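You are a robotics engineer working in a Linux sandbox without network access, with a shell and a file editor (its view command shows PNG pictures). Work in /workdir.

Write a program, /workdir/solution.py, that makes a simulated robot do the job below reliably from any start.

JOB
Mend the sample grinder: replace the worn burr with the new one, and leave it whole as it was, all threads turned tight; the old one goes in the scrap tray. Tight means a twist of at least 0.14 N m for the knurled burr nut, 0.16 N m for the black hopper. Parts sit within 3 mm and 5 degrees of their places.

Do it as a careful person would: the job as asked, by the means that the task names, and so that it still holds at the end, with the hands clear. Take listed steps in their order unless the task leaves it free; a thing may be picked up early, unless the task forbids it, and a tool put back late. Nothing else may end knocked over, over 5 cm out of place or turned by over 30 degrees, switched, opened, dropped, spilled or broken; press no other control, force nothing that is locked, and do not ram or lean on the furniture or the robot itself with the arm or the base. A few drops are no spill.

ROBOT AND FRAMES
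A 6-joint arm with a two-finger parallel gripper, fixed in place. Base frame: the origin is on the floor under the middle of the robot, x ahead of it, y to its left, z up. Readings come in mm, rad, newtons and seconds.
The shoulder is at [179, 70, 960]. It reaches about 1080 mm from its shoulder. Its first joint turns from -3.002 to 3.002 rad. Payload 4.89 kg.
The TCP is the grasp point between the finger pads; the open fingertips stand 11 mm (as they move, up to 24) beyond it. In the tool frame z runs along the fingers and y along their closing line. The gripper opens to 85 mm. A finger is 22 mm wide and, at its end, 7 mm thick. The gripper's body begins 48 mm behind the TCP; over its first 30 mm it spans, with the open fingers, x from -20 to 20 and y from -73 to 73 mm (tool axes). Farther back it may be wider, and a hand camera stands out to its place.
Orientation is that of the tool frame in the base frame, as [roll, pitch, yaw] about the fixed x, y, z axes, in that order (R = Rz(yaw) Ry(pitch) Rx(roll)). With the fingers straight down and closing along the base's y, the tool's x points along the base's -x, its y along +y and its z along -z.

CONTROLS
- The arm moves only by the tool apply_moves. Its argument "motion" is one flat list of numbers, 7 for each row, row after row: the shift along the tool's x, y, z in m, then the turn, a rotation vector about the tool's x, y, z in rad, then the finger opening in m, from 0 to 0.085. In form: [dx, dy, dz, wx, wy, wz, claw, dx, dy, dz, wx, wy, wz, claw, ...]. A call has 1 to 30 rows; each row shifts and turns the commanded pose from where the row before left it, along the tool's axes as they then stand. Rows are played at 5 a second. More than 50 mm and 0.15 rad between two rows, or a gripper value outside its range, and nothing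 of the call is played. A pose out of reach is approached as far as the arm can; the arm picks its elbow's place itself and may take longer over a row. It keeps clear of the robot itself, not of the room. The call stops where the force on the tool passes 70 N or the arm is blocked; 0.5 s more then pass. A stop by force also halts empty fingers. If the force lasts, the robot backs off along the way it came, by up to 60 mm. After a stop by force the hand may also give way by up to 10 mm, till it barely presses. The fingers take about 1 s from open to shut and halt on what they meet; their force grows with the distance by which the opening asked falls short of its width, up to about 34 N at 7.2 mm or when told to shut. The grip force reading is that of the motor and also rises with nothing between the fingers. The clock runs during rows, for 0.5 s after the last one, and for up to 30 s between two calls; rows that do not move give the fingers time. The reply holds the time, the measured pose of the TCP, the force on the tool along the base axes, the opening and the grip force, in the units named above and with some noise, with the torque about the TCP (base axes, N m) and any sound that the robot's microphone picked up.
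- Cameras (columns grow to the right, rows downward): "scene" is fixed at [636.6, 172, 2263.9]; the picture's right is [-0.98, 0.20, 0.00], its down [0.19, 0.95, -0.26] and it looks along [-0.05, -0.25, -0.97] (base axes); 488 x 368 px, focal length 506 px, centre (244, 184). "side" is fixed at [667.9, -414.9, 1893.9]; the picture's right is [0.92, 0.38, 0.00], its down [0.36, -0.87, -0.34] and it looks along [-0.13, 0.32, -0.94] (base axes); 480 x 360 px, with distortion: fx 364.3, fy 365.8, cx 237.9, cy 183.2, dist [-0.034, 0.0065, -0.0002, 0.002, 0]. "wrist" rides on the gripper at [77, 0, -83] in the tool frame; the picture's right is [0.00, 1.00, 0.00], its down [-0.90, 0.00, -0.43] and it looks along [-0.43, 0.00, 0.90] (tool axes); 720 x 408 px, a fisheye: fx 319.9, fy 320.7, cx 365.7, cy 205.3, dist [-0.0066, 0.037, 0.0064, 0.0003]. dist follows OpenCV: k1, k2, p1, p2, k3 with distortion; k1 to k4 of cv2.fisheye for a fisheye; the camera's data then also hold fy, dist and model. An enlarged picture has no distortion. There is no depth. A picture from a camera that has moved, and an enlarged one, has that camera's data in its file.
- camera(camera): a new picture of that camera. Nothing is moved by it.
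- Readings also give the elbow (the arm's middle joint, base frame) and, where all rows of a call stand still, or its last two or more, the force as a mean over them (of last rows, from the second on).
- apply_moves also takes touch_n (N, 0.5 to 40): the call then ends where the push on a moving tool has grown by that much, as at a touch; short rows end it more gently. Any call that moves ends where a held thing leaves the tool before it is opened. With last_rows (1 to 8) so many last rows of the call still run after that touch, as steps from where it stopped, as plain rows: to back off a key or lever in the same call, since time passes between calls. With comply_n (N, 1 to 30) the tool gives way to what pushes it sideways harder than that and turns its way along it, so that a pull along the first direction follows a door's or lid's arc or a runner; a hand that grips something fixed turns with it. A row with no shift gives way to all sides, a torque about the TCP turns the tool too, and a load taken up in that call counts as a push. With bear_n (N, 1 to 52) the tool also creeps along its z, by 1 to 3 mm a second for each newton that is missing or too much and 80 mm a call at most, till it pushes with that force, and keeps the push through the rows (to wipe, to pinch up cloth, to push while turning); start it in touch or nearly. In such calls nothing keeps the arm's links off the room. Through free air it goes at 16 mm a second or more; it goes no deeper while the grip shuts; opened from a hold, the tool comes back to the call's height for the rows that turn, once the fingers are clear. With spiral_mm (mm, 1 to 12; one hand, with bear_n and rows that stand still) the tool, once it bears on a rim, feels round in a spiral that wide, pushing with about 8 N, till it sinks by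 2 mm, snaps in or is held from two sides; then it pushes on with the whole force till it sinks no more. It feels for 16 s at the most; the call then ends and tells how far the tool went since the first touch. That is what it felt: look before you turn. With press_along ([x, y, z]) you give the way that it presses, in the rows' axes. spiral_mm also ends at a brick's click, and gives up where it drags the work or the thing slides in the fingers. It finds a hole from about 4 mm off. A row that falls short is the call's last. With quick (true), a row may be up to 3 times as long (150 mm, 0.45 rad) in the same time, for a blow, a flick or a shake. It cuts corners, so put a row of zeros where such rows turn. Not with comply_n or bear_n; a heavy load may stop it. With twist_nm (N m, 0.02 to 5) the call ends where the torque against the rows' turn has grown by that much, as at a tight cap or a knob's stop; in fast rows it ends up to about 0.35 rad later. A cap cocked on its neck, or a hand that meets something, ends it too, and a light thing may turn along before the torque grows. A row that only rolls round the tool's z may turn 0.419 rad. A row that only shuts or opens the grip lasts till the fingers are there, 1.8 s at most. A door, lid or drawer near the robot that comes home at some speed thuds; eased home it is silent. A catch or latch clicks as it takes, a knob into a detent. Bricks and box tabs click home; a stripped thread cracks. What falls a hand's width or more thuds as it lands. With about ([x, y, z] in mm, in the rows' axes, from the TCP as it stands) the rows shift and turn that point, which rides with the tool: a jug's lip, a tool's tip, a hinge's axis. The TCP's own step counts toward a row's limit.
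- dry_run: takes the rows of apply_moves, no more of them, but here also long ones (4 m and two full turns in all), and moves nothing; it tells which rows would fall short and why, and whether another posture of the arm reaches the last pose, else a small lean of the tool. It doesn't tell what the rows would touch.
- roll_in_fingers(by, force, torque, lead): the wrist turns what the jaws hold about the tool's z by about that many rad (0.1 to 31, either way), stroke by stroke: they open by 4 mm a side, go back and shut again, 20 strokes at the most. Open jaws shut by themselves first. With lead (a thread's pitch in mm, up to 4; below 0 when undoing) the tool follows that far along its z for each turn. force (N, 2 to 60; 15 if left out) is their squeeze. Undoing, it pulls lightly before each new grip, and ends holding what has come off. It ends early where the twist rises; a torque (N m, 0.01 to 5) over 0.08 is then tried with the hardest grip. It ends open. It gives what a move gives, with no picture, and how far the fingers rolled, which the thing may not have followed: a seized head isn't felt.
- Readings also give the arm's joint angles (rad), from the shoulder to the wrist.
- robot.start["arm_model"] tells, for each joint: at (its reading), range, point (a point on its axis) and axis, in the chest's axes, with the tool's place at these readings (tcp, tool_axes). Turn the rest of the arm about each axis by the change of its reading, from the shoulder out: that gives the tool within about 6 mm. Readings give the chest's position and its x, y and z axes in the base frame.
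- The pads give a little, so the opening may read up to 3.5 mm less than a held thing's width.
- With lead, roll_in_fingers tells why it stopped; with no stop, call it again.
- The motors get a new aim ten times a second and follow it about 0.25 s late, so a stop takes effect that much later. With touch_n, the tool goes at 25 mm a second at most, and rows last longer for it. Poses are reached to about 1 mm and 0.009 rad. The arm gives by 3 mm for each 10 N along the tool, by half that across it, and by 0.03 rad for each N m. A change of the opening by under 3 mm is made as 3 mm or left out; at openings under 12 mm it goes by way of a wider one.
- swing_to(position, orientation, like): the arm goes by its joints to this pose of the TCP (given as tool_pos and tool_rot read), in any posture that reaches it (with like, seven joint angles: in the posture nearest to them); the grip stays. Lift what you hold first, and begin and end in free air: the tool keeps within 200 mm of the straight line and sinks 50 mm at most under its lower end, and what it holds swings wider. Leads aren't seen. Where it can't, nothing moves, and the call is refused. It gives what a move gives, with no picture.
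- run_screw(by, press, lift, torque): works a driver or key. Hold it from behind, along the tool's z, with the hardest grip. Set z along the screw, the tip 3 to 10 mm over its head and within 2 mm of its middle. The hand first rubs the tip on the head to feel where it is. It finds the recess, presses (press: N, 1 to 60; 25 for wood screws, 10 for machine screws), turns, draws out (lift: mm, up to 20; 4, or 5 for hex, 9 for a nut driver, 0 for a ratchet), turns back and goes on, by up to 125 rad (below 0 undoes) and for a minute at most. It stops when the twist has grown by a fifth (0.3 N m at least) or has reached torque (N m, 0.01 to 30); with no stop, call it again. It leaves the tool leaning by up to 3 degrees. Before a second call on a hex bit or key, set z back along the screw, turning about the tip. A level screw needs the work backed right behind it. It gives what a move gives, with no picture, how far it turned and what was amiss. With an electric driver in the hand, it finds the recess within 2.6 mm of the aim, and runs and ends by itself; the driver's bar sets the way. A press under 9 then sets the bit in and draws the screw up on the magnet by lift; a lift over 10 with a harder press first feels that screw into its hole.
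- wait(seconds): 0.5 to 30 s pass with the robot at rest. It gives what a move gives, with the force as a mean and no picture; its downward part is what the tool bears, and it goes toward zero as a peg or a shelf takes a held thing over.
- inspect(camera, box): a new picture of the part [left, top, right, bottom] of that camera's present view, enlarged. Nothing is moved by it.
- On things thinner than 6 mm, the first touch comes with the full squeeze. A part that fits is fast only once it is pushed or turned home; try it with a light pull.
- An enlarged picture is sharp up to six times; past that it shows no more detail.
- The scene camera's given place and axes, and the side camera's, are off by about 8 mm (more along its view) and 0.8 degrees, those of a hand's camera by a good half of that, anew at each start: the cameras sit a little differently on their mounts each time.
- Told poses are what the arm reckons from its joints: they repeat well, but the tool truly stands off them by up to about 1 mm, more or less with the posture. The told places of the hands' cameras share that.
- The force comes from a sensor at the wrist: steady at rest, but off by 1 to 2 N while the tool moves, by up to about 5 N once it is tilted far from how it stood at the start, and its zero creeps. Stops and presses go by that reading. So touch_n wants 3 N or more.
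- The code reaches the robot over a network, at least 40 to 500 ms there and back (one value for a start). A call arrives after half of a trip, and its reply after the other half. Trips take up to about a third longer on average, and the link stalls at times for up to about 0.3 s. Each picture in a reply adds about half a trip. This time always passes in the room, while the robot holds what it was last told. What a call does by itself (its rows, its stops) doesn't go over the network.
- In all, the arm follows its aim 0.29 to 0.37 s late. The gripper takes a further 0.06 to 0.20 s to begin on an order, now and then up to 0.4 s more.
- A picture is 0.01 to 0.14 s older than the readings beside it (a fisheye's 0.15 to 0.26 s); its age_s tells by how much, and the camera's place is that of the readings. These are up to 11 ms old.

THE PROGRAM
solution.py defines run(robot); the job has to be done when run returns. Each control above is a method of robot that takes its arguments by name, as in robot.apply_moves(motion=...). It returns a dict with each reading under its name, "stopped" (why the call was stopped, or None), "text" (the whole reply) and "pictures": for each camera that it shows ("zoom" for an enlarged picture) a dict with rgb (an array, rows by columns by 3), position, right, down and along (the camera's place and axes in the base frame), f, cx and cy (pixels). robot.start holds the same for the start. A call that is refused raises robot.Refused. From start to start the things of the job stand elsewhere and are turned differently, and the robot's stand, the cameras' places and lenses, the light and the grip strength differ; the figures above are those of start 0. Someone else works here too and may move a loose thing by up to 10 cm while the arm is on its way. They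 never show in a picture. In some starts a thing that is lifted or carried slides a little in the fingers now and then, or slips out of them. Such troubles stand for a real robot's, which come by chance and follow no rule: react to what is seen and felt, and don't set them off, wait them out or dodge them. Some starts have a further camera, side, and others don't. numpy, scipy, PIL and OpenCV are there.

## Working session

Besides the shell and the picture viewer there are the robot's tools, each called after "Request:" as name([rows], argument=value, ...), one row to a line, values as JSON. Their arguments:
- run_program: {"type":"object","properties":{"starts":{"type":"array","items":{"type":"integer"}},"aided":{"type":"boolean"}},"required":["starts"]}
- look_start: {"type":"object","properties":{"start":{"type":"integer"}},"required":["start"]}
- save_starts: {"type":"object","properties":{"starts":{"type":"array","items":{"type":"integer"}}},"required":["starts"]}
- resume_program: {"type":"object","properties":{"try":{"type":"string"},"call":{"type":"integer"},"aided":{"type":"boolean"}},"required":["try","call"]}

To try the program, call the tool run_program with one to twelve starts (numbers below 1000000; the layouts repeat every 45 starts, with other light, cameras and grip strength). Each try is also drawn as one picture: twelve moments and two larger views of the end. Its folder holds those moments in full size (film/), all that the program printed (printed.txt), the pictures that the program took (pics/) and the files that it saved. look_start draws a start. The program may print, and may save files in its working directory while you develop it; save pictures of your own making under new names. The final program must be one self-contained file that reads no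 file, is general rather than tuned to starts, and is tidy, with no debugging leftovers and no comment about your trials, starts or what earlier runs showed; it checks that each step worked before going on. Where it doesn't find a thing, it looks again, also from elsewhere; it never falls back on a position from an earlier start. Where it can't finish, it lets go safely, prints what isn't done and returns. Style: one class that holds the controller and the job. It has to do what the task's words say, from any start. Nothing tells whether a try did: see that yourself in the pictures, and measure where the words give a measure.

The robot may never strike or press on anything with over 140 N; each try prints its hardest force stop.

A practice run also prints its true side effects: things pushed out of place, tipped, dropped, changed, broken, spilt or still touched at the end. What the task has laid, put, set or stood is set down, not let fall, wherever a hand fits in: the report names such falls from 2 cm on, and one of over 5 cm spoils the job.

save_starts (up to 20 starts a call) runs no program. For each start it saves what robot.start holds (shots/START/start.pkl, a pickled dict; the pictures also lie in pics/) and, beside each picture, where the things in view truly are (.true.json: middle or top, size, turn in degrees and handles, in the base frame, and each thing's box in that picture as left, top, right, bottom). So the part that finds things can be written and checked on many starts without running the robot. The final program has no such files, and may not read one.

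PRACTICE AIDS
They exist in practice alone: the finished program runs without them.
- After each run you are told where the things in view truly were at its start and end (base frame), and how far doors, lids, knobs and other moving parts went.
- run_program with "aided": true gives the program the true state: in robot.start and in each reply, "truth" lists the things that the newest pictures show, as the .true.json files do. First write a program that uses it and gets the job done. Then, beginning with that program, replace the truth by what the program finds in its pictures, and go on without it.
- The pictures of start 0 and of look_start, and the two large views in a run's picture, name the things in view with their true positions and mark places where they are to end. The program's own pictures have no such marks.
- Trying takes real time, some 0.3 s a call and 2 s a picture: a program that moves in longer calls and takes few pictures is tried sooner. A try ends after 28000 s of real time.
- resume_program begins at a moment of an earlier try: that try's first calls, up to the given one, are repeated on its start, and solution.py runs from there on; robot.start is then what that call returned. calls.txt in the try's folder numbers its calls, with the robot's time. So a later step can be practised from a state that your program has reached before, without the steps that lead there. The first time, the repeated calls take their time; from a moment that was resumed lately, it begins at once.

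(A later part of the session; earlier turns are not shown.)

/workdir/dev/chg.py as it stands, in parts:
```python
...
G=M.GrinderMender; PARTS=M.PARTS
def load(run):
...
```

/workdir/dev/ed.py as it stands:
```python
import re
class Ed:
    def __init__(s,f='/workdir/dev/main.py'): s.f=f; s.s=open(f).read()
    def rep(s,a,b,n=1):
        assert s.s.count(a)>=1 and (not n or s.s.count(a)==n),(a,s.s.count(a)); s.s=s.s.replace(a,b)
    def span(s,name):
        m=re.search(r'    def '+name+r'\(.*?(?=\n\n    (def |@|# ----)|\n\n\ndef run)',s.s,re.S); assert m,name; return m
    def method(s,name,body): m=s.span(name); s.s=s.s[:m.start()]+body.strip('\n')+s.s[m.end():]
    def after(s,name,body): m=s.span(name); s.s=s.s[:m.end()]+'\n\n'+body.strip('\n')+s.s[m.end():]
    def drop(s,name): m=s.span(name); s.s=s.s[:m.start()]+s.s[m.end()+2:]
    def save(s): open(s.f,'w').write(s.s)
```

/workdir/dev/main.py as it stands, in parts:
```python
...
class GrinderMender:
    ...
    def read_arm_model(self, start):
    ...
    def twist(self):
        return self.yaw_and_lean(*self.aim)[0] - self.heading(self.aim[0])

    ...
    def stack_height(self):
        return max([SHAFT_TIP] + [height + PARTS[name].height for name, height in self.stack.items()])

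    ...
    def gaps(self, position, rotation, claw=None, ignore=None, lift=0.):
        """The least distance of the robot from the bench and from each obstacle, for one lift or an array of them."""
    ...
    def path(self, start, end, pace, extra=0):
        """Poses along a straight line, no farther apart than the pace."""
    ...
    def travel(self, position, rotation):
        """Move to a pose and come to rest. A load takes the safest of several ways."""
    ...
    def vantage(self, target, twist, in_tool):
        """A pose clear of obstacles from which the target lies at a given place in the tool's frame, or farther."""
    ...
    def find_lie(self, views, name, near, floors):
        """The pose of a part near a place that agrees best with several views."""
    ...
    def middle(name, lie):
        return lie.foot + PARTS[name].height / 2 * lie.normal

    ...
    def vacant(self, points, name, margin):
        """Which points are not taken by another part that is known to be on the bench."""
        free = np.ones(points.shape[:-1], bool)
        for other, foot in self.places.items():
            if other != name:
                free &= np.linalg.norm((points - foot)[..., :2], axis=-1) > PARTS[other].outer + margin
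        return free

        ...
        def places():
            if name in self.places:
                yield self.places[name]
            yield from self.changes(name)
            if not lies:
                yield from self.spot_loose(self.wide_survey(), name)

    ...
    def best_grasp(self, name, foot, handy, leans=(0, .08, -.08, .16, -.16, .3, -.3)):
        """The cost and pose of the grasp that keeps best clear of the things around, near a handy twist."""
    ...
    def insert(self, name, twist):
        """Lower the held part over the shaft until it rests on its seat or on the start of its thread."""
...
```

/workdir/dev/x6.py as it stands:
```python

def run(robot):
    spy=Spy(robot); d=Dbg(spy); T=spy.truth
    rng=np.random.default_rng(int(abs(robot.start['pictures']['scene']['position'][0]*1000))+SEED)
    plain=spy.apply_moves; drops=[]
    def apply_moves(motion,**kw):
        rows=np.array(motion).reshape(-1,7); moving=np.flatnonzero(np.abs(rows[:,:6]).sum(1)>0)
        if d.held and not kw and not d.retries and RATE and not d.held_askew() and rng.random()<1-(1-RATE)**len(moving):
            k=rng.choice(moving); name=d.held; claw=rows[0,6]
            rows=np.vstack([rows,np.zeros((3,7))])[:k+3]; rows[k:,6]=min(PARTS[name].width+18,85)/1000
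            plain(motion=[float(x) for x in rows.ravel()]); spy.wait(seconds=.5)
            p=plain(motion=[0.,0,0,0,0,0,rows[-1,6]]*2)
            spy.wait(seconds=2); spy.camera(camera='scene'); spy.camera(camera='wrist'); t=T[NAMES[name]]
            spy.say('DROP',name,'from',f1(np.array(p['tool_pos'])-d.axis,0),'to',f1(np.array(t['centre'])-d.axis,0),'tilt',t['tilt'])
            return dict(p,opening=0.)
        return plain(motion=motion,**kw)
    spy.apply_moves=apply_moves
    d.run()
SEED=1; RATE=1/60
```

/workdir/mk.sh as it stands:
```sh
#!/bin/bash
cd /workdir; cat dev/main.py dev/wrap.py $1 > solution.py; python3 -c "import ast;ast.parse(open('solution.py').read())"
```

```bash
cd /workdir && for s in 158 160; do grep -E "   m (ring|nut|hopper)" runs/038_start$s/log.txt | tail -8 | cut -c1-150; echo; done; python3 - <<'E'
import glob,re
for f in sorted(glob.glob('/workdir/runs/038*/log.txt')):
    out=[];cur=None
    for l in open(f):
        m=re.search(r'> tighten (\w+)',l)
        if m: cur=[m.group(1),[]]; out.append(cur)
        m=re.search(r'\. torque \((\S+)\)',l)
        if m: cur[1].append(float(m.group(1)))
    print(f[-16:-8],[(n,max(min(a,b) for a,b in zip(t,t[1:]))) for n,t in out], [l.split('TRACK')[1].strip() for l in open(f) if 'TRACK' in l])
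E
grep -H -E "DROP|> changes|> search_grinder|> wide_survey|> shove" runs/038*/log.txt | cut -c10-120
```

```text
 295  689.6    m ring r=0.92 q=0.99 c=(683.2 -268.8 1147.8) n=(0.2 -0.3) err(0.1 -0.7 -0.2) truetilt 0 (0.88 -0.10)True
 301  705.2    m ring r=0.94 q=0.98 c=(683.3 -268.5 1076.4) n=(0.3 -0.0) err(-0.8 -0.5 -0.6) truetilt 0 (0.79 -0.17)True
 304  707.9    m nut r=0.87 q=0.84 c=(683.7 -268.4 1093.3) n=(0.0 0.0) err(-0.3 -0.4 1.8) truetilt 0 (0.10 0.90)True
 307  712.8    m hopper r=0.81 q=0.99 c=(743.2 -448.6 995.3) n=(0.0 0.0) err(-0.8 -0.6 0.8) truetilt 0 (-0.16 -0.26)True
 309  717.4    m hopper r=0.87 q=0.99 c=(743.5 -448.8 994.3) n=(0.0 0.0) err(-0.5 -0.8 -0.2) truetilt 0 (-0.15 -0.25)True
 315  734.4    m hopper r=0.75 q=0.98 c=(683.7 -269.9 1200.7) n=(0.2 -0.5) err(-0.5 -0.6 -0.8) truetilt 0 (-0.11 -0.22)True
 316  734.4    m hopper r=0.74 q=0.99 c=(683.7 -269.7 1200.6) n=(0.2 -0.4) err(-0.4 -0.4 -0.9) truetilt 0 (-0.13 -0.22)True
 345  806.6    m hopper r=0.81 q=0.98 c=(683.8 -268.7 1130.7) n=(0.4 -0.4) err(-0.5 -0.4 -0.8) truetilt 0 (-0.14 -0.24)True

 333  669.5    m ring r=0.90 q=0.97 c=(548.5 -429.5 1148.5) n=(-0.2 -0.0) err(-0.5 0.5 0.5) truetilt 0 (0.78 -0.12)True
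 339  682.9    m ring r=0.97 q=0.99 c=(548.4 -430.0 1077.9) n=(-0.1 0.1) err(-0.5 -0.0 0.9) truetilt 0 (0.93 -0.11)True
 342  684.9    m nut r=0.88 q=0.88 c=(548.7 -429.1 1094.9) n=(0.0 0.0) err(-0.3 0.9 3.4) truetilt 0 (0.06 0.80)True
 345  688.4    m hopper r=0.78 q=0.98 c=(742.0 -379.2 997.2) n=(0.0 0.0) err(0.0 -0.2 2.7) truetilt 0 (-0.17 -0.27)True
 347  691.5    m hopper r=0.83 q=0.99 c=(741.5 -379.3 996.1) n=(0.0 0.0) err(-0.5 -0.3 1.6) truetilt 0 (-0.16 -0.25)True
 353  707.3    m hopper r=0.77 q=0.99 c=(546.8 -429.2 1201.4) n=(-0.5 0.0) err(-0.8 -0.2 1.0) truetilt 0 (-0.15 -0.21)True
 354  707.3    m hopper r=0.77 q=0.99 c=(546.8 -429.2 1201.5) n=(-0.5 0.0) err(-0.8 -0.2 1.0) truetilt 0 (-0.15 -0.20)True
 384  763.8    m hopper r=0.75 q=0.98 c=(548.2 -429.9 1132.3) n=(-0.1 -0.1) err(-0.8 0.1 0.8) truetilt 0 (-0.17 -0.26)True

start150 [('nut', 0.22), ('hopper', 0.257)] []
start153 [('nut', 0.197), ('hopper', 0.24)] []
start155 [('nut', 0.23), ('hopper', 0.253)] []
start156 [('nut', 0.27), ('hopper', 0.257)] ['ring (641.2 -400.4 910.4) -> (647.4 -352.1 910.4) true [648.0, -351.0, 926.0]']
start157 [('nut', 0.223), ('hopper', 0.253)] []
start158 [('nut', 0.22), ('hopper', 0.253)] []
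start159 [('nut', 0.243), ('hopper', 0.247)] []
start160 [('nut', 0.25), ('hopper', 0.25)] []
start150/log.txt: 174  355.5 DROP new burr from (-126 210 101) to (-126 216 12) tilt 0
start150/log.txt: 229  470.5 DROP nut from (-116 -67 160) to (-148 -78 10) tilt 90
start150/log.txt: 383  865.0 DROP ring from (0 -0 220) to (0 -1 151) tilt 0
start150/log.txt: 386  868.7 > search_grinder ring
start150/log.txt: 425  938.3 DROP hopper from (1 -0 258) to (-0 -1 183) tilt 0
start150/log.txt: 428  942.0 > search_grinder hopper
start153/log.txt: 194  370.5 DROP nut from (-1 -0 216) to (-165 -28 7) tilt 180
start153/log.txt: 197  373.1 > search_grinder nut
start153/log.txt: 213  399.0 > changes nut
start153/log.txt: 446  931.6 DROP ring from (-0 0 221) to (-0 -0 151) tilt 0
start153/log.txt: 449  934.4 > search_grinder ring
start155/log.txt:  60  121.5 DROP hopper from (123 0 235) to (346 -76 34) tilt 97
start155/log.txt:  73  151.2 > changes hopper
start155/log.txt: 244  539.9 DROP new burr from (158 0 137) to (168 -11 12) tilt 0
start156/log.txt: 201  398.8 DROP nut from (92 0 215) to (115 5 7) tilt 0
start158/log.txt: 195  437.9 DROP nut from (-86 -133 85) to (-118 -108 8) tilt 0
start159/log.txt: 192  440.0 DROP nut from (80 -46 210) to (74 -75 6) tilt 180
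start159/log.txt: 436 1066.4 DROP ring from (-67 116 190) to (-78 140 15) tilt 0
start160/log.txt:  60  114.6 DROP hopper from (73 -0 280) to (113 62 42) tilt 0
start160/log.txt: 168  343.1 DROP worn burr from (149 68 140) to (170 4 12) tilt 0
```

View /workdir/runs/038_start158/film.png

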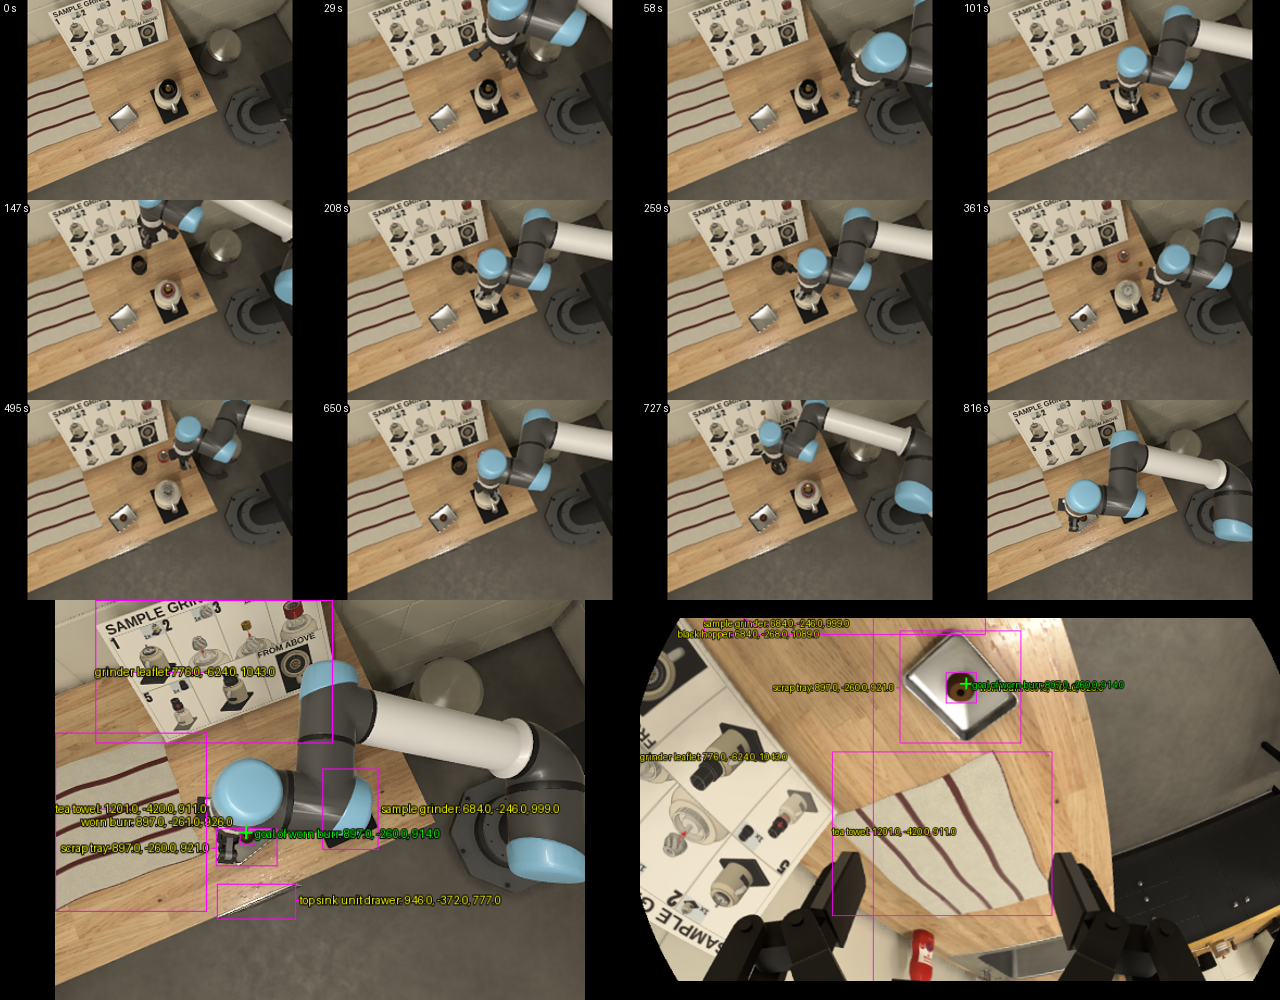

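```bash
cd /workdir && python3 - <<'E'
import sys; sys.path.insert(0,'dev')
from ed import Ed
e=Ed()
e.after('fit','''
    def draw_back(self):
        self.travel(*self.vantage(self.axis, self.twist(), (65, 0, self.stack_height() + 110)))
''')
e.rep("""[('check the tray', self.discard, 'worn burr')]""","""[('check the tray', self.discard, 'worn burr'), ('draw back', self.draw_back)]""")
e.save()
E
cp dev/main.py dev/main_v11.py; sed -i 's/^SEED=1; RATE=1\/60/SEED=2; RATE=1\/55/' dev/x6.py; ./mk.sh dev/x6.py
```

```text
(no output)
```

Request:
run_program(starts=[161,162,163,164,165,166,180,181,182,183], aided=true)

```text
start 161: the program ran to its end; ended at 3166 s after 951 calls; force stops 0; side effects: sg nut on the floor; picture: runs/039_start161/film.png
truly, at the start (base frame, mm): sample grinder middle [726.0, -266.0, 999.0], turned -179.0 degrees; new burr middle [751.0, -117.0, 922.0], turned -123.0 degrees; red cutting ring middle [727.0, -289.0, 1061.0], turned -179.0 degrees; knurled burr nut middle [727.0, -289.0, 1084.0], turned -179.0 degrees; black hopper middle [727.0, -289.0, 1088.0], turned -179.0 degrees; scrap top [914.0, -113.0, 914.0], turned -158.0 degrees
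truly, at the end (base frame, mm): sample grinder middle [724.0, -266.0, 999.0], turned -175.0 degrees; new burr middle [751.0, -117.0, 922.0], turned -123.0 degrees; red cutting ring middle [823.0, -169.0, 926.0], turned 82.0 degrees; knurled burr nut middle [518.0, 680.0, 10.0], turned -4.0 degrees; black hopper middle [645.0, -108.0, 952.0], turned 3.0 degrees; worn burr middle [726.0, -289.0, 1065.0], turned -175.0 degrees; scrap top [914.0, -113.0, 914.0], turned -158.0 degrees; grinder leaflet middle [805.0, -484.0, 1043.0], turned 175.0 degrees; scrap tray middle [914.0, -113.0, 921.0], turned -158.0 degrees
truly, parts that move: top sink unit drawer slides from 0 (shut) to 475 (open) mm: 0 at the start, 0 to 0 on the way, 0 at the end; second sink unit drawer slides from 0 (shut) to 475 (open) mm: 0 at the start, 0 to 0 on the way, 0 at the end
Setback: the hopper slipped out of the fingers.
Setback: the nut slipped out of the fingers.
Setback: the grinder was not seen.
Setback: the grinder was not seen.
Setback: the grinder was not seen.
Setback: the grinder was not seen.
Setback: the grinder was not seen.
Giving up: a step failed again and again. Not done: take off the nut, put the worn burr in the tray, fit the new burr, fit the nut, fit the ring, fit the hopper, check the tray, draw back.

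start 162: the program ran to its end; ended at 870 s after 435 calls; force stops 0; side effects: none; picture: runs/039_start162/film.png
truly, at the start (base frame, mm): sample grinder middle [754.0, 175.0, 999.0], turned -136.0 degrees; new burr middle [808.0, 301.0, 922.0], turned -135.0 degrees; red cutting ring middle [769.0, 159.0, 1061.0], turned -136.0 degrees; knurled burr nut middle [769.0, 159.0, 1084.0], turned -136.0 degrees; black hopper middle [769.0, 159.0, 1088.0], turned -136.0 degrees; scrap top [704.0, 403.0, 914.0], turned -160.0 degrees
truly, at the end (base frame, mm): sample grinder middle [754.0, 175.0, 999.0], turned -136.0 degrees; new burr middle [769.0, 159.0, 1065.0], turned -150.0 degrees; red cutting ring middle [769.0, 159.0, 1061.0], turned -160.0 degrees; knurled burr nut middle [769.0, 159.0, 1084.0], turned 166.0 degrees; black hopper middle [769.0, 159.0, 1089.0], turned 49.0 degrees; worn burr middle [705.0, 403.0, 926.0], turned -179.0 degrees; scrap top [704.0, 403.0, 914.0], turned -160.0 degrees; grinder leaflet middle [890.0, 22.0, 1043.0], turned -134.0 degrees; scrap tray middle [704.0, 403.0, 921.0], turned -160.0 degrees
truly, parts that move: top sink unit drawer slides from 0 (shut) to 475 (open) mm: 0 at the start, 0 to 0 on the way, 0 at the end; second sink unit drawer slides from 0 (shut) to 475 (open) mm: 0 at the start, 0 to 0 on the way, 0 at the end; third sink unit drawer slides from 0 (shut) to 475 (open) mm: 0 at the start, 0 to 0 on the way, 0 at the end
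Setback: the nut slipped out of the fingers.
Setback: the worn burr slipped out of the fingers.
Setback: the ring slipped out of the fingers.
The grinder is mended.

start 163: the program ran to its end; ended at 657 s after 355 calls; force stops 0; side effects: none; picture: runs/039_start163/film.png
truly, at the start (base frame, mm): sample grinder middle [627.0, -265.0, 999.0], turned -144.0 degrees; new burr middle [443.0, -196.0, 922.0], turned -162.0 degrees; red cutting ring middle [641.0, -283.0, 1061.0], turned -144.0 degrees; knurled burr nut middle [641.0, -283.0, 1084.0], turned -144.0 degrees; black hopper middle [641.0, -283.0, 1088.0], turned -144.0 degrees; worn burr middle [641.0, -283.0, 1065.0], turned -144.0 degrees; scrap top [814.0, -283.0, 914.0], turned 170.0 degrees
truly, at the end (base frame, mm): sample grinder middle [627.0, -265.0, 999.0], turned -144.0 degrees; new burr middle [641.0, -283.0, 1065.0], turned -156.0 degrees; red cutting ring middle [641.0, -283.0, 1061.0], turned -162.0 degrees; knurled burr nut middle [641.0, -283.0, 1084.0], turned 109.0 degrees; black hopper middle [641.0, -283.0, 1089.0], turned 19.0 degrees; worn burr middle [813.0, -283.0, 926.0], turned 118.0 degrees; scrap top [814.0, -283.0, 914.0], turned 170.0 degrees; grinder leaflet middle [654.0, -533.0, 1043.0], turned -172.0 degrees; scrap tray middle [814.0, -283.0, 921.0], turned 170.0 degrees
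truly, parts that move: top sink unit drawer slides from 0 (shut) to 475 (open) mm: 0 at the start, 0 to 0 on the way, 0 at the end; second sink unit drawer slides from 0 (shut) to 475 (open) mm: 0 at the start, 0 to 0 on the way, 0 at the end
Setback: the ring slipped out of the fingers.
The grinder is mended.

start 164: the program ran to its end; ended at 975 s after 438 calls; force stops 0; side effects: none; picture: runs/039_start164/film.png
truly, at the start (base frame, mm): sample grinder middle [707.0, -276.0, 999.0], turned -174.0 degrees; new burr middle [567.0, -267.0, 922.0], turned -48.0 degrees; red cutting ring middle [709.0, -298.0, 1061.0], turned -174.0 degrees; knurled burr nut middle [709.0, -298.0, 1084.0], turned -174.0 degrees; black hopper middle [709.0, -298.0, 1088.0], turned -174.0 degrees; worn burr middle [709.0, -298.0, 1065.0], turned -174.0 degrees; scrap top [875.0, -239.0, 914.0], turned 153.0 degrees
truly, at the end (base frame, mm): sample grinder middle [707.0, -276.0, 999.0], turned -174.0 degrees; new burr middle [710.0, -298.0, 1065.0], turned -40.0 degrees; red cutting ring middle [710.0, -298.0, 1061.0], turned 134.0 degrees; knurled burr nut middle [709.0, -298.0, 1084.0], turned 149.0 degrees; black hopper middle [709.0, -298.0, 1089.0], turned 12.0 degrees; worn burr middle [876.0, -243.0, 926.0], turned -126.0 degrees; scrap top [879.0, -242.0, 914.0], turned 152.0 degrees; grinder leaflet middle [735.0, -554.0, 1043.0], turned 178.0 degrees; scrap tray middle [879.0, -242.0, 921.0], turned 152.0 degrees
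truly, parts that move: top sink unit drawer slides from 0 (shut) to 475 (open) mm: 0 at the start, 0 to 0 on the way, 0 at the end; second sink unit drawer slides from 0 (shut) to 475 (open) mm: 0 at the start, 0 to 0 on the way, 0 at the end
Setback: the hopper slipped out of the fingers.
Setback: the ring slipped out of the fingers.
Setback: the worn burr slipped out of the fingers.
The grinder is mended.

start 165: the program ran to its end; ended at 673 s after 251 calls; force stops 0; side effects: none; picture: runs/039_start165/film.png
truly, at the start (base frame, mm): sample grinder middle [238.0, -616.0, 999.0], turned 152.0 degrees; new burr middle [167.0, -480.0, 922.0], turned 108.0 degrees; red cutting ring middle [228.0, -636.0, 1061.0], turned 152.0 degrees; knurled burr nut middle [228.0, -636.0, 1084.0], turned 152.0 degrees; black hopper middle [228.0, -636.0, 1088.0], turned 152.0 degrees; worn burr middle [228.0, -636.0, 1065.0], turned 152.0 degrees; scrap top [409.0, -754.0, 914.0], turned 150.0 degrees; grinder leaflet middle [132.0, -810.0, 1043.0], turned 135.0 degrees
truly, at the end (base frame, mm): sample grinder middle [238.0, -616.0, 999.0], turned 152.0 degrees; new burr middle [167.0, -480.0, 922.0], turned 108.0 degrees; red cutting ring middle [264.0, -457.0, 926.0], turned 157.0 degrees; knurled burr nut middle [321.0, -611.0, 917.0], turned 152.0 degrees; black hopper middle [432.0, -625.0, 952.0], turned 38.0 degrees; worn burr middle [228.0, -636.0, 1065.0], turned 152.0 degrees; scrap top [409.0, -754.0, 914.0], turned 150.0 degrees; scrap tray middle [409.0, -754.0, 921.0], turned 150.0 degrees; grinder leaflet middle [132.0, -810.0, 1043.0], turned 135.0 degrees; top sink unit drawer middle [406.0, -790.0, 777.0], slid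 to 0.0 (shut 0.0, open 475.0)
truly, parts that move: top sink unit drawer slides from 0 (shut) to 475 (open) mm: 0 at the start, 0 to 0 on the way, 0 at the end; second sink unit drawer slides from 0 (shut) to 475 (open) mm: 0 at the start, 0 to 0 on the way, 0 at the end
Setback: the nut slipped out of the fingers.
Setback: the fingers met something on their way to the nut.
Setback: the fingers met something on their way to the nut.
Setback: the fingers met something on their way to the nut.
Setback: the fingers met something on their way to the nut.
Setback: the fingers met something on their way to the nut.
Giving up: a step failed again and again. Not done: take off the nut, put the worn burr in the tray, fit the new burr, fit the nut, fit the ring, fit the hopper, check the tray, draw back.

start 166: the program ran to its end; ended at 1915 s after 652 calls; force stops 0; side effects: sg ring on the floor; picture: runs/039_start166/film.png
truly, at the start (base frame, mm): sample grinder middle [770.0, -284.0, 999.0], turned -178.0 degrees; new burr middle [652.0, -231.0, 922.0], turned -126.0 degrees; red cutting ring middle [771.0, -306.0, 1061.0], turned -178.0 degrees; knurled burr nut middle [771.0, -306.0, 1084.0], turned -178.0 degrees; black hopper middle [771.0, -306.0, 1088.0], turned -178.0 degrees; worn burr middle [771.0, -306.0, 1065.0], turned -178.0 degrees; scrap top [927.0, -227.0, 914.0], turned 157.0 degrees
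truly, at the end (base frame, mm): sample grinder middle [768.0, -284.0, 999.0], turned -174.0 degrees; new burr middle [652.0, -231.0, 922.0], turned -126.0 degrees; red cutting ring middle [-357.0, -526.0, 16.0], turned 18.0 degrees; knurled burr nut middle [770.0, -307.0, 1084.0], turned -174.0 degrees; black hopper middle [674.0, -150.0, 952.0], turned 0.0 degrees; worn burr middle [770.0, -307.0, 1065.0], turned -174.0 degrees; scrap top [927.0, -227.0, 914.0], turned 157.0 degrees; scrap tray middle [927.0, -227.0, 921.0], turned 157.0 degrees; grinder leaflet middle [824.0, -559.0, 1043.0], turned 180.0 degrees
truly, parts that move: top sink unit drawer slides from 0 (shut) to 475 (open) mm: 0 at the start, 0 to 0 on the way, 0 at the end
Setback: the hopper slipped out of the fingers.
Setback: the ring slipped out of the fingers.
Setback: the ring was not found on the bench.
Setback: the ring was not found.
Setback: the ring was not found.
Setback: the ring was not found.
Setback: the ring was not found.
Giving up: a step failed again and again. Not done: take off the ring, take off the nut, put the worn burr in the tray, fit the new burr, fit the nut, fit the ring, fit the hopper, check the tray, draw back.

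start 180: the program ran to its end; ended at 891 s after 473 calls; force stops 0; side effects: none; picture: runs/039_start180/film.png
truly, at the start (base frame, mm): sample grinder middle [604.0, -240.0, 999.0], turned -179.0 degrees; new burr middle [485.0, -97.0, 922.0], turned -167.0 degrees; red cutting ring middle [605.0, -262.0, 1061.0], turned -179.0 degrees; knurled burr nut middle [605.0, -262.0, 1084.0], turned -179.0 degrees; black hopper middle [605.0, -262.0, 1088.0], turned -179.0 degrees; worn burr middle [605.0, -262.0, 1065.0], turned -179.0 degrees; scrap top [790.0, -180.0, 914.0], turned -153.0 degrees
truly, at the end (base frame, mm): sample grinder middle [604.0, -240.0, 999.0], turned -179.0 degrees; new burr middle [605.0, -263.0, 1065.0], turned -176.0 degrees; red cutting ring middle [604.0, -263.0, 1061.0], turned 124.0 degrees; knurled burr nut middle [605.0, -263.0, 1084.0], turned -20.0 degrees; black hopper middle [605.0, -263.0, 1089.0], turned 52.0 degrees; worn burr middle [790.0, -181.0, 926.0], turned -168.0 degrees; scrap top [790.0, -180.0, 914.0], turned -153.0 degrees; grinder leaflet middle [652.0, -485.0, 1043.0], turned -176.0 degrees; scrap tray middle [790.0, -180.0, 921.0], turned -153.0 degrees
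truly, parts that move: top sink unit drawer slides from 0 (shut) to 475 (open) mm: 0 at the start, 0 to 0 on the way, 0 at the end; second sink unit drawer slides from 0 (shut) to 475 (open) mm: 0 at the start, 0 to 0 on the way, 0 at the end
Setback: the ring slipped out of the fingers.
Setback: the worn burr slipped out of the fingers.
Setback: the new burr slipped out of the fingers.
Setback: the nut slipped out of the fingers.
Setback: the ring slipped out of the fingers.
The grinder is mended.

start 181: the program ran to its end; ended at 2203 s after 743 calls; force stops 0; side effects: none; picture: runs/039_start181/film.png
truly, at the start (base frame, mm): sample grinder middle [658.0, -380.0, 999.0], turned -180.0 degrees; new burr middle [550.0, -195.0, 922.0], turned -132.0 degrees; red cutting ring middle [658.0, -402.0, 1061.0], turned -180.0 degrees; knurled burr nut middle [658.0, -402.0, 1084.0], turned -180.0 degrees; black hopper middle [658.0, -402.0, 1088.0], turned -180.0 degrees; scrap top [757.0, -221.0, 914.0], turned -164.0 degrees
truly, at the end (base frame, mm): sample grinder middle [658.0, -380.0, 999.0], turned -180.0 degrees; new burr middle [550.0, -195.0, 922.0], turned -132.0 degrees; red cutting ring middle [479.0, -450.0, 926.0], turned -172.0 degrees; knurled burr nut middle [611.0, -234.0, 917.0], turned 74.0 degrees; black hopper middle [503.0, -283.0, 952.0], turned 42.0 degrees; worn burr middle [677.0, -396.0, 1069.0], turned 122.0 degrees; scrap top [757.0, -221.0, 914.0], turned -164.0 degrees; grinder leaflet middle [650.0, -603.0, 1043.0], turned -176.0 degrees; scrap tray middle [757.0, -221.0, 921.0], turned -164.0 degrees; top sink unit drawer middle [846.0, -372.0, 777.0], slid to 0.0 (shut 0.0, open 475.0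)
truly, parts that move: top sink unit drawer slides from 0 (shut) to 475 (open) mm: 0 at the start, 0 to 0 on the way, 0 at the end; second sink unit drawer slides from 0 (shut) to 475 (open) mm: 0 at the start, 0 to 0 on the way, 0 at the end
Setback: the hopper slipped out of the fingers.
Setback: the worn burr slipped out of the fingers.
Setback: the fingers met something on their way to the worn burr.
Setback: the fingers met something on their way to the worn burr.
Setback: the fingers met something on their way to the worn burr.
Setback: the fingers met something on their way to the worn burr.
Setback: the fingers met something on their way to the worn burr.
Giving up: a step failed again and again. Not done: put the worn burr in the tray, fit the new burr, fit the nut, fit the ring, fit the hopper, check the tray, draw back.

start 182: the program ran to its end; ended at 848 s after 412 calls; force stops 0; side effects: none; picture: runs/039_start182/film.png
truly, at the start (base frame, mm): sample grinder middle [671.0, -225.0, 999.0], turned 177.0 degrees; new burr middle [558.0, -88.0, 922.0], turned -146.0 degrees; red cutting ring middle [670.0, -247.0, 1061.0], turned 177.0 degrees; knurled burr nut middle [670.0, -247.0, 1084.0], turned 177.0 degrees; black hopper middle [670.0, -247.0, 1088.0], turned 177.0 degrees; worn burr middle [670.0, -247.0, 1065.0], turned 177.0 degrees; scrap top [900.0, -234.0, 914.0], turned -161.0 degrees
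truly, at the end (base frame, mm): sample grinder middle [671.0, -225.0, 999.0], turned 177.0 degrees; new burr middle [670.0, -247.0, 1065.0], turned -155.0 degrees; red cutting ring middle [670.0, -247.0, 1061.0], turned 171.0 degrees; knurled burr nut middle [670.0, -247.0, 1084.0], turned 40.0 degrees; black hopper middle [670.0, -247.0, 1089.0], turned -117.0 degrees; worn burr middle [900.0, -233.0, 926.0], turned 170.0 degrees; scrap top [900.0, -234.0, 914.0], turned -162.0 degrees; grinder leaflet middle [740.0, -519.0, 1043.0], turned 177.0 degrees; scrap tray middle [900.0, -234.0, 921.0], turned -162.0 degrees
truly, parts that move: top sink unit drawer slides from 0 (shut) to 475 (open) mm: 0 at the start, 0 to 0 on the way, 0 at the end; second sink unit drawer slides from 0 (shut) to 475 (open) mm: 0 at the start, 0 to 0 on the way, 0 at the end
Setback: the ring is no longer where it was.
Setback: the hopper slipped out of the fingers.
The grinder is mended.

start 183: the program ran to its end; ended at 1028 s after 515 calls; force stops 0; side effects: none; picture: runs/039_start183/film.png
truly, at the start (base frame, mm): sample grinder middle [563.0, -220.0, 999.0], turned -166.0 degrees; new burr middle [438.0, -292.0, 922.0], turned 66.0 degrees; red cutting ring middle [568.0, -242.0, 1061.0], turned -166.0 degrees; knurled burr nut middle [568.0, -242.0, 1084.0], turned -166.0 degrees; black hopper middle [568.0, -242.0, 1088.0], turned -166.0 degrees; scrap top [731.0, -112.0, 914.0], turned -179.0 degrees
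truly, at the end (base frame, mm): sample grinder middle [561.0, -221.0, 999.0], turned -162.0 degrees; new burr middle [568.0, -242.0, 1065.0], turned 75.0 degrees; red cutting ring middle [568.0, -242.0, 1061.0], turned -159.0 degrees; knurled burr nut middle [568.0, -242.0, 1084.0], turned 32.0 degrees; black hopper middle [568.0, -242.0, 1089.0], turned 10.0 degrees; worn burr middle [731.0, -115.0, 926.0], turned -179.0 degrees; scrap top [731.0, -112.0, 914.0], turned -179.0 degrees; grinder leaflet middle [604.0, -437.0, 1043.0], turned -177.0 degrees; scrap tray middle [731.0, -112.0, 921.0], turned -179.0 degrees
truly, parts that move: top sink unit drawer slides from 0 (shut) to 475 (open) mm: 0 at the start, 0 to 0 on the way, 0 at the end; second sink unit drawer slides from 0 (shut) to 475 (open) mm: 0 at the start, 0 to 0 on the way, 0 at the end
Setback: the hopper slipped out of the fingers.
Setback: the ring slipped out of the fingers.
Setback: the nut slipped out of the fingers.
Setback: the new burr slipped out of the fingers.
Setback: the nut does not go on.
Setback: the nut slipped out of the fingers.
Setback: the ring slipped out of the fingers.
Setback: the ring does not go on.
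The grinder is mended.
```

```bash
cd /workdir && awk '/DROP nut/{f=1} f' runs/039_start165/log.txt | grep -vE "m (hopper|ring)|^.{12}!|clear_hand" | cut -c1-170 | head -24; echo; awk '/DROP worn/{f=1} f' runs/039_start181/log.txt | grep -E "DROP|lie |~|> (search|turn|changes|wide)" | cut -c1-170 | head -40; grep -H DROP runs/039_start16[16]/log.txt | cut -c10-
```

```text
 127  254.1 DROP nut from (76 -133 145) to (93 25 7) tilt 180
 127  254.1 > lose nut (303.9 -769.5 1055.7)
 130  257.4 > remove nut
 130  257.4 > pick nut
 130  257.4 > find_loose nut
 140  280.4    lie nut score 0.29 c=(337.5 -766.8 920.5) n=(0.82 0.57 0.00) tilt 90 err (16.5 -155.8 3.5) truetilt 180 yaw 152.0
 140  280.4 > changes nut
 156  338.6    m nut r=0.87 q=0.99 c=(320.6 -611.2 925.3) n=(0.0 0.0) err(-0.4 -0.2 0.8) truetilt 180 (0.05 0.81)True
 164  355.7    lie nut score 0.95 c=(320.6 -611.7 917.7) n=(0.00 0.00 -1.00) tilt 180 err (-0.4 -0.7 0.7) truetilt 180 yaw 152.0
 167  391.2    m nut r=0.90 q=0.99 c=(321.0 -611.0 925.1) n=(0.0 0.0) err(0.0 -0.0 0.6) truetilt 180 (0.12 0.95)True
 169  395.0    ~ {'touch_n': 5.0} stopped in row 8: touch p (329.1 -605.2 949.7) F (0.8 0.4 1.6) op 40.3
 172  399.6 > remove nut
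 172  399.6 > pick nut
 172  399.6 > find_loose nut
 175  403.8    m nut r=0.87 q=1.00 c=(320.5 -611.4 925.2) n=(0.0 0.0) err(-0.5 -0.4 0.7) truetilt 180 (0.03 0.79)True
 183  420.6    lie nut score 0.89 c=(320.5 -611.4 917.7) n=(0.00 0.00 -1.00) tilt 180 err (-0.5 -0.4 0.7) truetilt 180 yaw 152.0
 187  457.2    m nut r=0.90 q=0.99 c=(321.0 -611.0 925.3) n=(0.0 0.0) err(-0.0 0.0 0.8) truetilt 180 (0.11 0.92)True
 189  461.3    ~ {'touch_n': 5.0} stopped in row 8: touch p (329.0 -605.8 949.6) F (2.1 0.6 -0.2) op 40.9
 192  465.9 > remove nut
 192  465.9 > pick nut
 192  465.9 > find_loose nut
 195  470.0    m nut r=0.87 q=1.00 c=(320.4 -611.6 925.0) n=(0.0 0.0) err(-0.6 -0.6 0.5) truetilt 180 (0.03 0.78)True
 203  487.7    lie nut score 0.96 c=(320.4 -611.6 917.7) n=(0.00 0.00 -1.00) tilt 180 err (-0.6 -0.6 0.7) truetilt 180 yaw 152.0
 206  523.1    m nut r=0.90 q=0.99 c=(321.0 -610.8 925.7) n=(0.0 0.0) err(-0.0 0.2 1.2) truetilt 180 (0.11 0.92)True

 170  333.2 DROP worn burr from (47 27 230) to (18 6 159) tilt 93
 184  356.4    lie worn burr score 0.37 c=(802.9 -233.0 933.3) n=(-0.88 -0.34 -0.34) tilt 110 err (125.9 163.0 -135.7) truetilt 93 yaw 121.0
 192  387.8    lie worn burr score 0.36 c=(802.1 -232.2 933.3) n=(-0.88 -0.34 -0.34) tilt 110 err (125.1 163.8 -135.7) truetilt 93 yaw 121.0
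 194  422.6 > search_grinder worn burr
 208  450.9    lie worn burr score 0.36 c=(733.9 -372.6 925.3) n=(-0.26 0.90 -0.34) tilt 110 err (56.9 23.4 -143.7) truetilt 93 yaw 121.0
 208  450.9 > changes worn burr
 232  511.6    lie worn burr score 0.36 c=(499.2 -332.3 935.3) n=(-0.09 -0.94 -0.34) tilt 110 err (-177.8 63.7 -133.7) truetilt 93 yaw 121.0
 240  543.0    lie worn burr score 0.32 c=(547.7 -313.6 925.3) n=(0.00 0.94 -0.34) tilt 110 err (-129.3 82.4 -143.7) truetilt 93 yaw 121.0
 240  543.0 > wide_survey
 260  611.0    lie worn burr score 0.32 c=(601.6 -239.3 927.3) n=(-0.49 -0.80 -0.34) tilt 110 err (-75.4 156.7 -141.7) truetilt 93 yaw 121.0
 272  649.9    lie worn burr score 0.34 c=(605.7 -243.5 925.3) n=(-0.26 -0.90 -0.34) tilt 110 err (-71.3 152.5 -143.7) truetilt 93 yaw 121.0
 280  681.5    lie worn burr score 0.56 c=(650.9 -402.6 1057.3) n=(-0.94 -0.09 -0.34) tilt 110 err (-26.1 -6.6 -11.7) truetilt 93 yaw 121.0
 280  681.5 > turn_over worn burr
 282  721.9    ~ {'touch_n': 5.0} stopped in row 25: touch p (642.8 -403.1 1078.7) F (-1.8 -0.2 1.1) op 46.8
 296  747.1    lie worn burr score 0.32 c=(798.7 -233.9 925.3) n=(-0.84 -0.42 -0.34) tilt 110 err (121.7 162.1 -143.7) truetilt 93 yaw 121.0
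 298  767.2 > search_grinder worn burr
 312  796.4    lie worn burr score 0.37 c=(665.8 -377.7 933.3) n=(-0.94 0.00 -0.34) tilt 110 err (-11.2 18.3 -135.7) truetilt 93 yaw 121.0
 320  823.1    lie worn burr score 0.30 c=(669.2 -366.6 932.5) n=(0.00 0.00 1.00) tilt 0 err (-7.8 29.4 -136.5) truetilt 93 yaw 121.0
 320  823.1 > changes worn burr
 345  889.0    lie worn burr score 0.34 c=(503.1 -322.5 935.3) n=(0.09 -0.94 -0.34) tilt 110 err (-173.9 73.5 -133.7) truetilt 93 yaw 121.0
 345  889.0 > wide_survey
 366  944.2    lie worn burr score 0.33 c=(602.5 -227.4 933.3) n=(0.26 0.90 -0.34) tilt 110 err (-74.5 168.6 -135.7) truetilt 93 yaw 121.0
 378  978.7    lie worn burr score 0.34 c=(605.7 -243.5 925.3) n=(-0.42 -0.84 -0.34) tilt 110 err (-71.3 152.5 -143.7) truetilt 93 yaw 121.0
 386 1005.0    lie worn burr score 0.58 c=(650.9 -403.5 1057.3) n=(-0.90 -0.26 -0.34) tilt 110 err (-26.1 -7.5 -11.7) truetilt 93 yaw 121.0
 386 1005.0 > turn_over worn burr
 388 1036.8    ~ {'touch_n': 5.0} stopped in row 26: touch p (643.8 -406.6 1078.8) F (-1.4 0.7 0.9) op 47.2
 402 1061.1    lie worn burr score 0.36 c=(799.5 -231.3 925.3) n=(-0.88 -0.34 -0.34) tilt 110 err (122.5 164.7 -143.7) truetilt 93 yaw 121.0
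 410 1088.4    lie worn burr score 0.36 c=(829.3 -210.9 927.3) n=(-0.00 -0.94 -0.34) tilt 110 err (152.3 185.1 -141.7) truetilt 93 yaw 121.0
 412 1117.5 > search_grinder worn burr
 426 1146.3    lie worn burr score 0.34 c=(735.6 -336.9 925.3) n=(-0.17 -0.92 -0.34) tilt 110 err (58.6 59.1 -143.7) truetilt 93 yaw 121.0
 426 1146.3 > changes worn burr
 451 1204.2    lie worn burr score 0.33 c=(481.9 -311.9 935.3) n=(-0.69 -0.63 -0.34) tilt 110 err (-195.1 84.1 -133.7) truetilt 93 yaw 121.0
 451 1204.2 > wide_survey
 473 1262.2    lie worn burr score 0.37 c=(602.5 -241.0 927.3) n=(-0.57 -0.75 -0.34) tilt 110 err (-74.5 155.0 -141.7) truetilt 93 yaw 121.0
 481 1289.6    lie worn burr score 0.34 c=(603.3 -241.8 927.3) n=(-0.34 -0.88 -0.34) tilt 110 err (-73.7 154.2 -141.7) truetilt 93 yaw 121.0
 493 1335.7    lie worn burr score 0.33 c=(605.0 -243.0 925.3) n=(-0.42 -0.84 -0.34) tilt 110 err (-72.0 153.0 -143.7) truetilt 93 yaw 121.0
 501 1365.9    lie worn burr score 0.54 c=(650.0 -401.8 1057.3) n=(-0.94 0.00 -0.34) tilt 110 err (-27.0 -5.8 -11.7) truetilt 93 yaw 121.0
 501 1365.9 > turn_over worn burr
 504 1409.4    ~ {'touch_n': 5.0} stopped in row 25: touch p (642.3 -402.5 1078.5) F (-1.3 0.1 0.8) op 47.2
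 518 1435.6    lie worn burr score 0.36 c=(802.9 -233.0 933.3) n=(-0.88 -0.34 -0.34) tilt 110 err (125.9 163.0 -135.7) truetilt 93 yaw 121.0
start161/log.txt:  60  122.0 DROP hopper from (27 48 280) to (-1 -0 182) tilt 0
start161/log.txt: 157  322.3 DROP nut from (-0 62 230) to (-209 969 -901) tilt 90
start166/log.txt:  59  128.1 DROP hopper from (-0 -0 278) to (0 1 183) tilt 0
start166/log.txt: 106  224.2 DROP ring from (-55 -96 205) to (-1127 -219 -894) tilt 180
```

```bash
cd /workdir && python3 - <<'E'
import pickle,numpy as np,cv2
rows=[]
for f in ('runs/039_start165/lie0164.pkl','runs/039_start181/lie0280.pkl'):
    d=pickle.load(open(f,'rb')); rows.append(np.hstack([cv2.resize(v['rgb'],(400,330)) for v in d['views'][:4]]))
cv2.imwrite('m.png',np.vstack(rows)[...,::-1])
E
grep "touch_n': 5" runs/039_start165/log.txt | tail -5 | cut -c1-140
```

```text
 169  395.0    ~ {'touch_n': 5.0} stopped in row 8: touch p (329.1 -605.2 949.7) F (0.8 0.4 1.6) op 40.3
 189  461.3    ~ {'touch_n': 5.0} stopped in row 8: touch p (329.0 -605.8 949.6) F (2.1 0.6 -0.2) op 40.9
 208  527.0    ~ {'touch_n': 5.0} stopped in row 8: touch p (328.6 -605.4 949.5) F (1.5 0.6 0.0) op 40.3
 228  596.6    ~ {'touch_n': 5.0} stopped in row 24: touch p (326.5 -603.0 949.7) F (0.6 1.0 0.0) op 40.3
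 249  668.2    ~ {'touch_n': 5.0} stopped in row 4: touch p (325.7 -612.4 945.9) F (1.5 0.6 1.1) op 40.3
```

View /workdir/m.png

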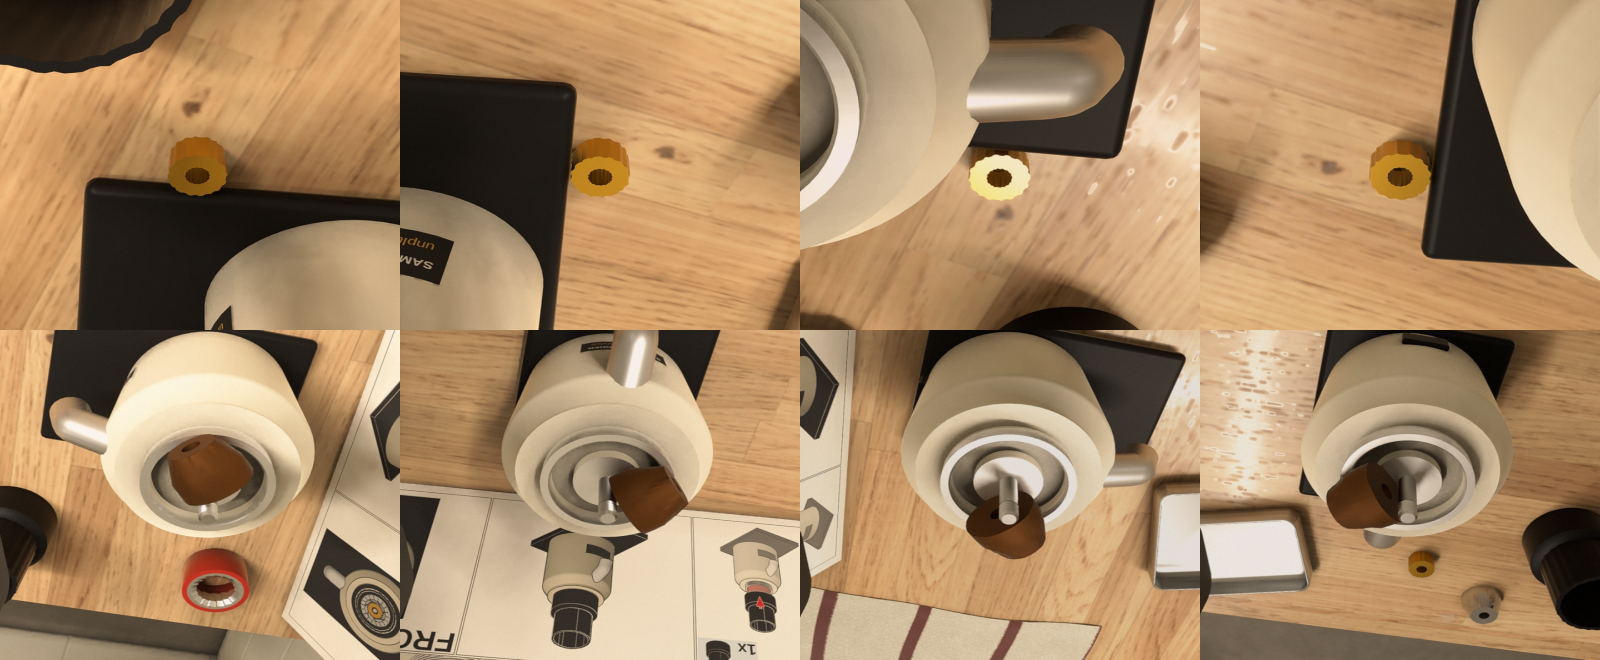

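```bash
cd /workdir && cat > dev/top.py <<'E'
import sys; sys.path.insert(0,'dev')
from chg import *
def run(f,floors):
    d=pickle.load(open(f,'rb')); g=G.__new__(G); g.mount,g.axis,g.bench,g.wood=d['mount'],d['axis'],d['bench'],d['wood']; g.places={}
    views=[dict(v,rgb=v['rgb'].astype(np.float32),tone=np.sqrt(v['rgb'].astype(np.float32)+4)) for v in d['views']]
    lie=g.find_lie(views,d['name'],d['near'],floors); c=g.middle(d['name'],lie)
    print(f[5:],d['name'],len(views),floors,round(lie.score,2),(c-g.axis).round(1),lie.normal.round(2),'true',(d['truth']['centre']-g.axis).round(),d['truth']['tilt'])
for f in ('runs/039_start181/lie0280.pkl','runs/039_start181/lie0386.pkl','runs/037_start151/lie0205.pkl','runs/024_start96/lie0366.pkl','runs/037_start153/lie0143.pkl'):
    for fl in (range(132,183,3),range(141,183,3)):
        try: run(f,fl)
        except Exception as e: print(f,repr(e))
g,_=load('039_start165'); g.read_arm_model(pickle.load(open(glob.glob('shots/*/start.pkl')[0],'rb')))
g.places={'hopper':np.r_[432,-625,g.bench],'ring':np.r_[264,-457,g.bench],'new burr':np.r_[167,-480,g.bench]}; g.stack={'worn burr':143}; g.misses=[]; g.claw=40
foot=np.r_[321,-611,g.bench]
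for k in range(2):
    c,pose=g.best_grasp('nut',foot,.8); print(round(c),pose[0].round(),pose[1].round(2).T.tolist(),g.gaps(*pose,36).round(),g.base)
    g.places.pop('hopper',0)
E
python3 dev/top.py
```

```text
039_start181/lie0280.pkl worn burr 4 range(132, 183, 3) 0.56 [ -7.7  -0.9 146.8] [-0.94 -0.09 -0.34] true [ 18.   6. 159.] 93
039_start181/lie0280.pkl worn burr 4 range(141, 183, 3) 0.55 [ 17.    5.1 156. ] [0. 0. 1.] true [ 18.   6. 159.] 93
039_start181/lie0386.pkl worn burr 4 range(132, 183, 3) 0.58 [ -7.7  -1.7 146.9] [-0.9  -0.26 -0.34] true [ 18.   6. 159.] 93
039_start181/lie0386.pkl worn burr 4 range(141, 183, 3) 0.58 [ 16.2   5.1 156. ] [0. 0. 1.] true [ 18.   6. 159.] 93
037_start151/lie0205.pkl new burr 4 range(132, 183, 3) 0.61 [ 10.2   0.9 146.8] [ 0.94  0.09 -0.34] true [ 900. 1217. -896.] 110
037_start151/lie0205.pkl new burr 4 range(141, 183, 3) 0.56 [  0.9  -1.7 155.8] [ 0.34 -0.88 -0.34] true [ 900. 1217. -896.] 110
024_start96/lie0366.pkl nut 4 range(132, 183, 3) 0.68 [-14.4  25.  151.5] [0. 0. 1.] true [-13.  25. 153.] 180
024_start96/lie0366.pkl nut 4 range(141, 183, 3) 0.6 [  0.   -0.5 157.5] [ 0.  0. -1.] true [-13.  25. 153.] 180
037_start153/lie0143.pkl nut 4 range(132, 183, 3) 0.66 [ -0.5   0.  160.5] [ 0.  0. -1.] true [105. -71.  10.] 90
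037_start153/lie0143.pkl nut 4 range(141, 183, 3) 0.69 [  0.    0.  160.5] [ 0.  0. -1.] true [105. -71.  10.] 90
7132 [ 326. -608.  937.] [[0.8, 0.52, -0.3], [0.54, -0.84, 0.0], [-0.25, -0.16, -0.96]] [  4.   6.  73. 134.  -6.  -1.  30.  30.  29. 162. 308.] [ 6.01e+01 -2.00e-01  9.60e+02]
5821 [ 327. -610.  937.] [[0.94, 0.16, -0.3], [0.17, -0.99, 0.0], [-0.29, -0.05, -0.96]] [  4.  83. 150.  -6.   3.  34.  29.  33. 155. 295.] [ 6.01e+01 -2.00e-01  9.60e+02]
```

```bash
cd /workdir && python3 - <<'E'
import sys; sys.path.insert(0,'dev')
from ed import Ed
e=Ed()
e.rep("""            score = np.mean(scores, 0) * self.vacant(middles, name, 0)
""","""            score = np.mean(scores, 0) * self.vacant(middles, name, 0)
            if name == 'nut' or 'burr' in name and abs(normal[2]) < .97:
                # The shaft is in the way there, and the circles around it would pass for the part.
                score *= np.linalg.norm((middles - self.axis)[..., :2], axis=-1) > 14
""")
e.save()
E
sed -i 's/^g,_=load.*$/sys.exit()/' dev/top.py; python3 dev/top.py
```

```text
039_start181/lie0280.pkl worn burr 4 range(132, 183, 3) 0.54 [ 15.3   3.4 144. ] [ 0.  0. -1.] true [ 18.   6. 159.] 93
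039_start181/lie0280.pkl worn burr 4 range(141, 183, 3) 0.55 [ 17.    5.1 156. ] [0. 0. 1.] true [ 18.   6. 159.] 93
039_start181/lie0386.pkl worn burr 4 range(132, 183, 3) 0.58 [ 17.    4.3 156. ] [0. 0. 1.] true [ 18.   6. 159.] 93
039_start181/lie0386.pkl worn burr 4 range(141, 183, 3) 0.58 [ 16.2   5.1 156. ] [0. 0. 1.] true [ 18.   6. 159.] 93
037_start151/lie0205.pkl new burr 4 range(132, 183, 3) 0.61 [ -5.1  -0.9 144. ] [0. 0. 1.] true [ 900. 1217. -896.] 110
037_start151/lie0205.pkl new burr 4 range(141, 183, 3) 0.53 [ -0.9   0.  153. ] [0. 0. 1.] true [ 900. 1217. -896.] 110
024_start96/lie0366.pkl nut 4 range(132, 183, 3) 0.68 [-14.4  25.  151.5] [0. 0. 1.] true [-13.  25. 153.] 180
024_start96/lie0366.pkl nut 4 range(141, 183, 3) 0.59 [-14.9  25.  151.5] [ 0.  0. -1.] true [-13.  25. 153.] 180
037_start153/lie0143.pkl nut 4 range(132, 183, 3) 0.41 [-12.8  -5.9 142.5] [ 0.  0. -1.] true [105. -71.  10.] 90
037_start153/lie0143.pkl nut 4 range(141, 183, 3) 0.38 [-32.  -26.6 178.3] [0.34 0.94 0.  ] true [105. -71.  10.] 90
```

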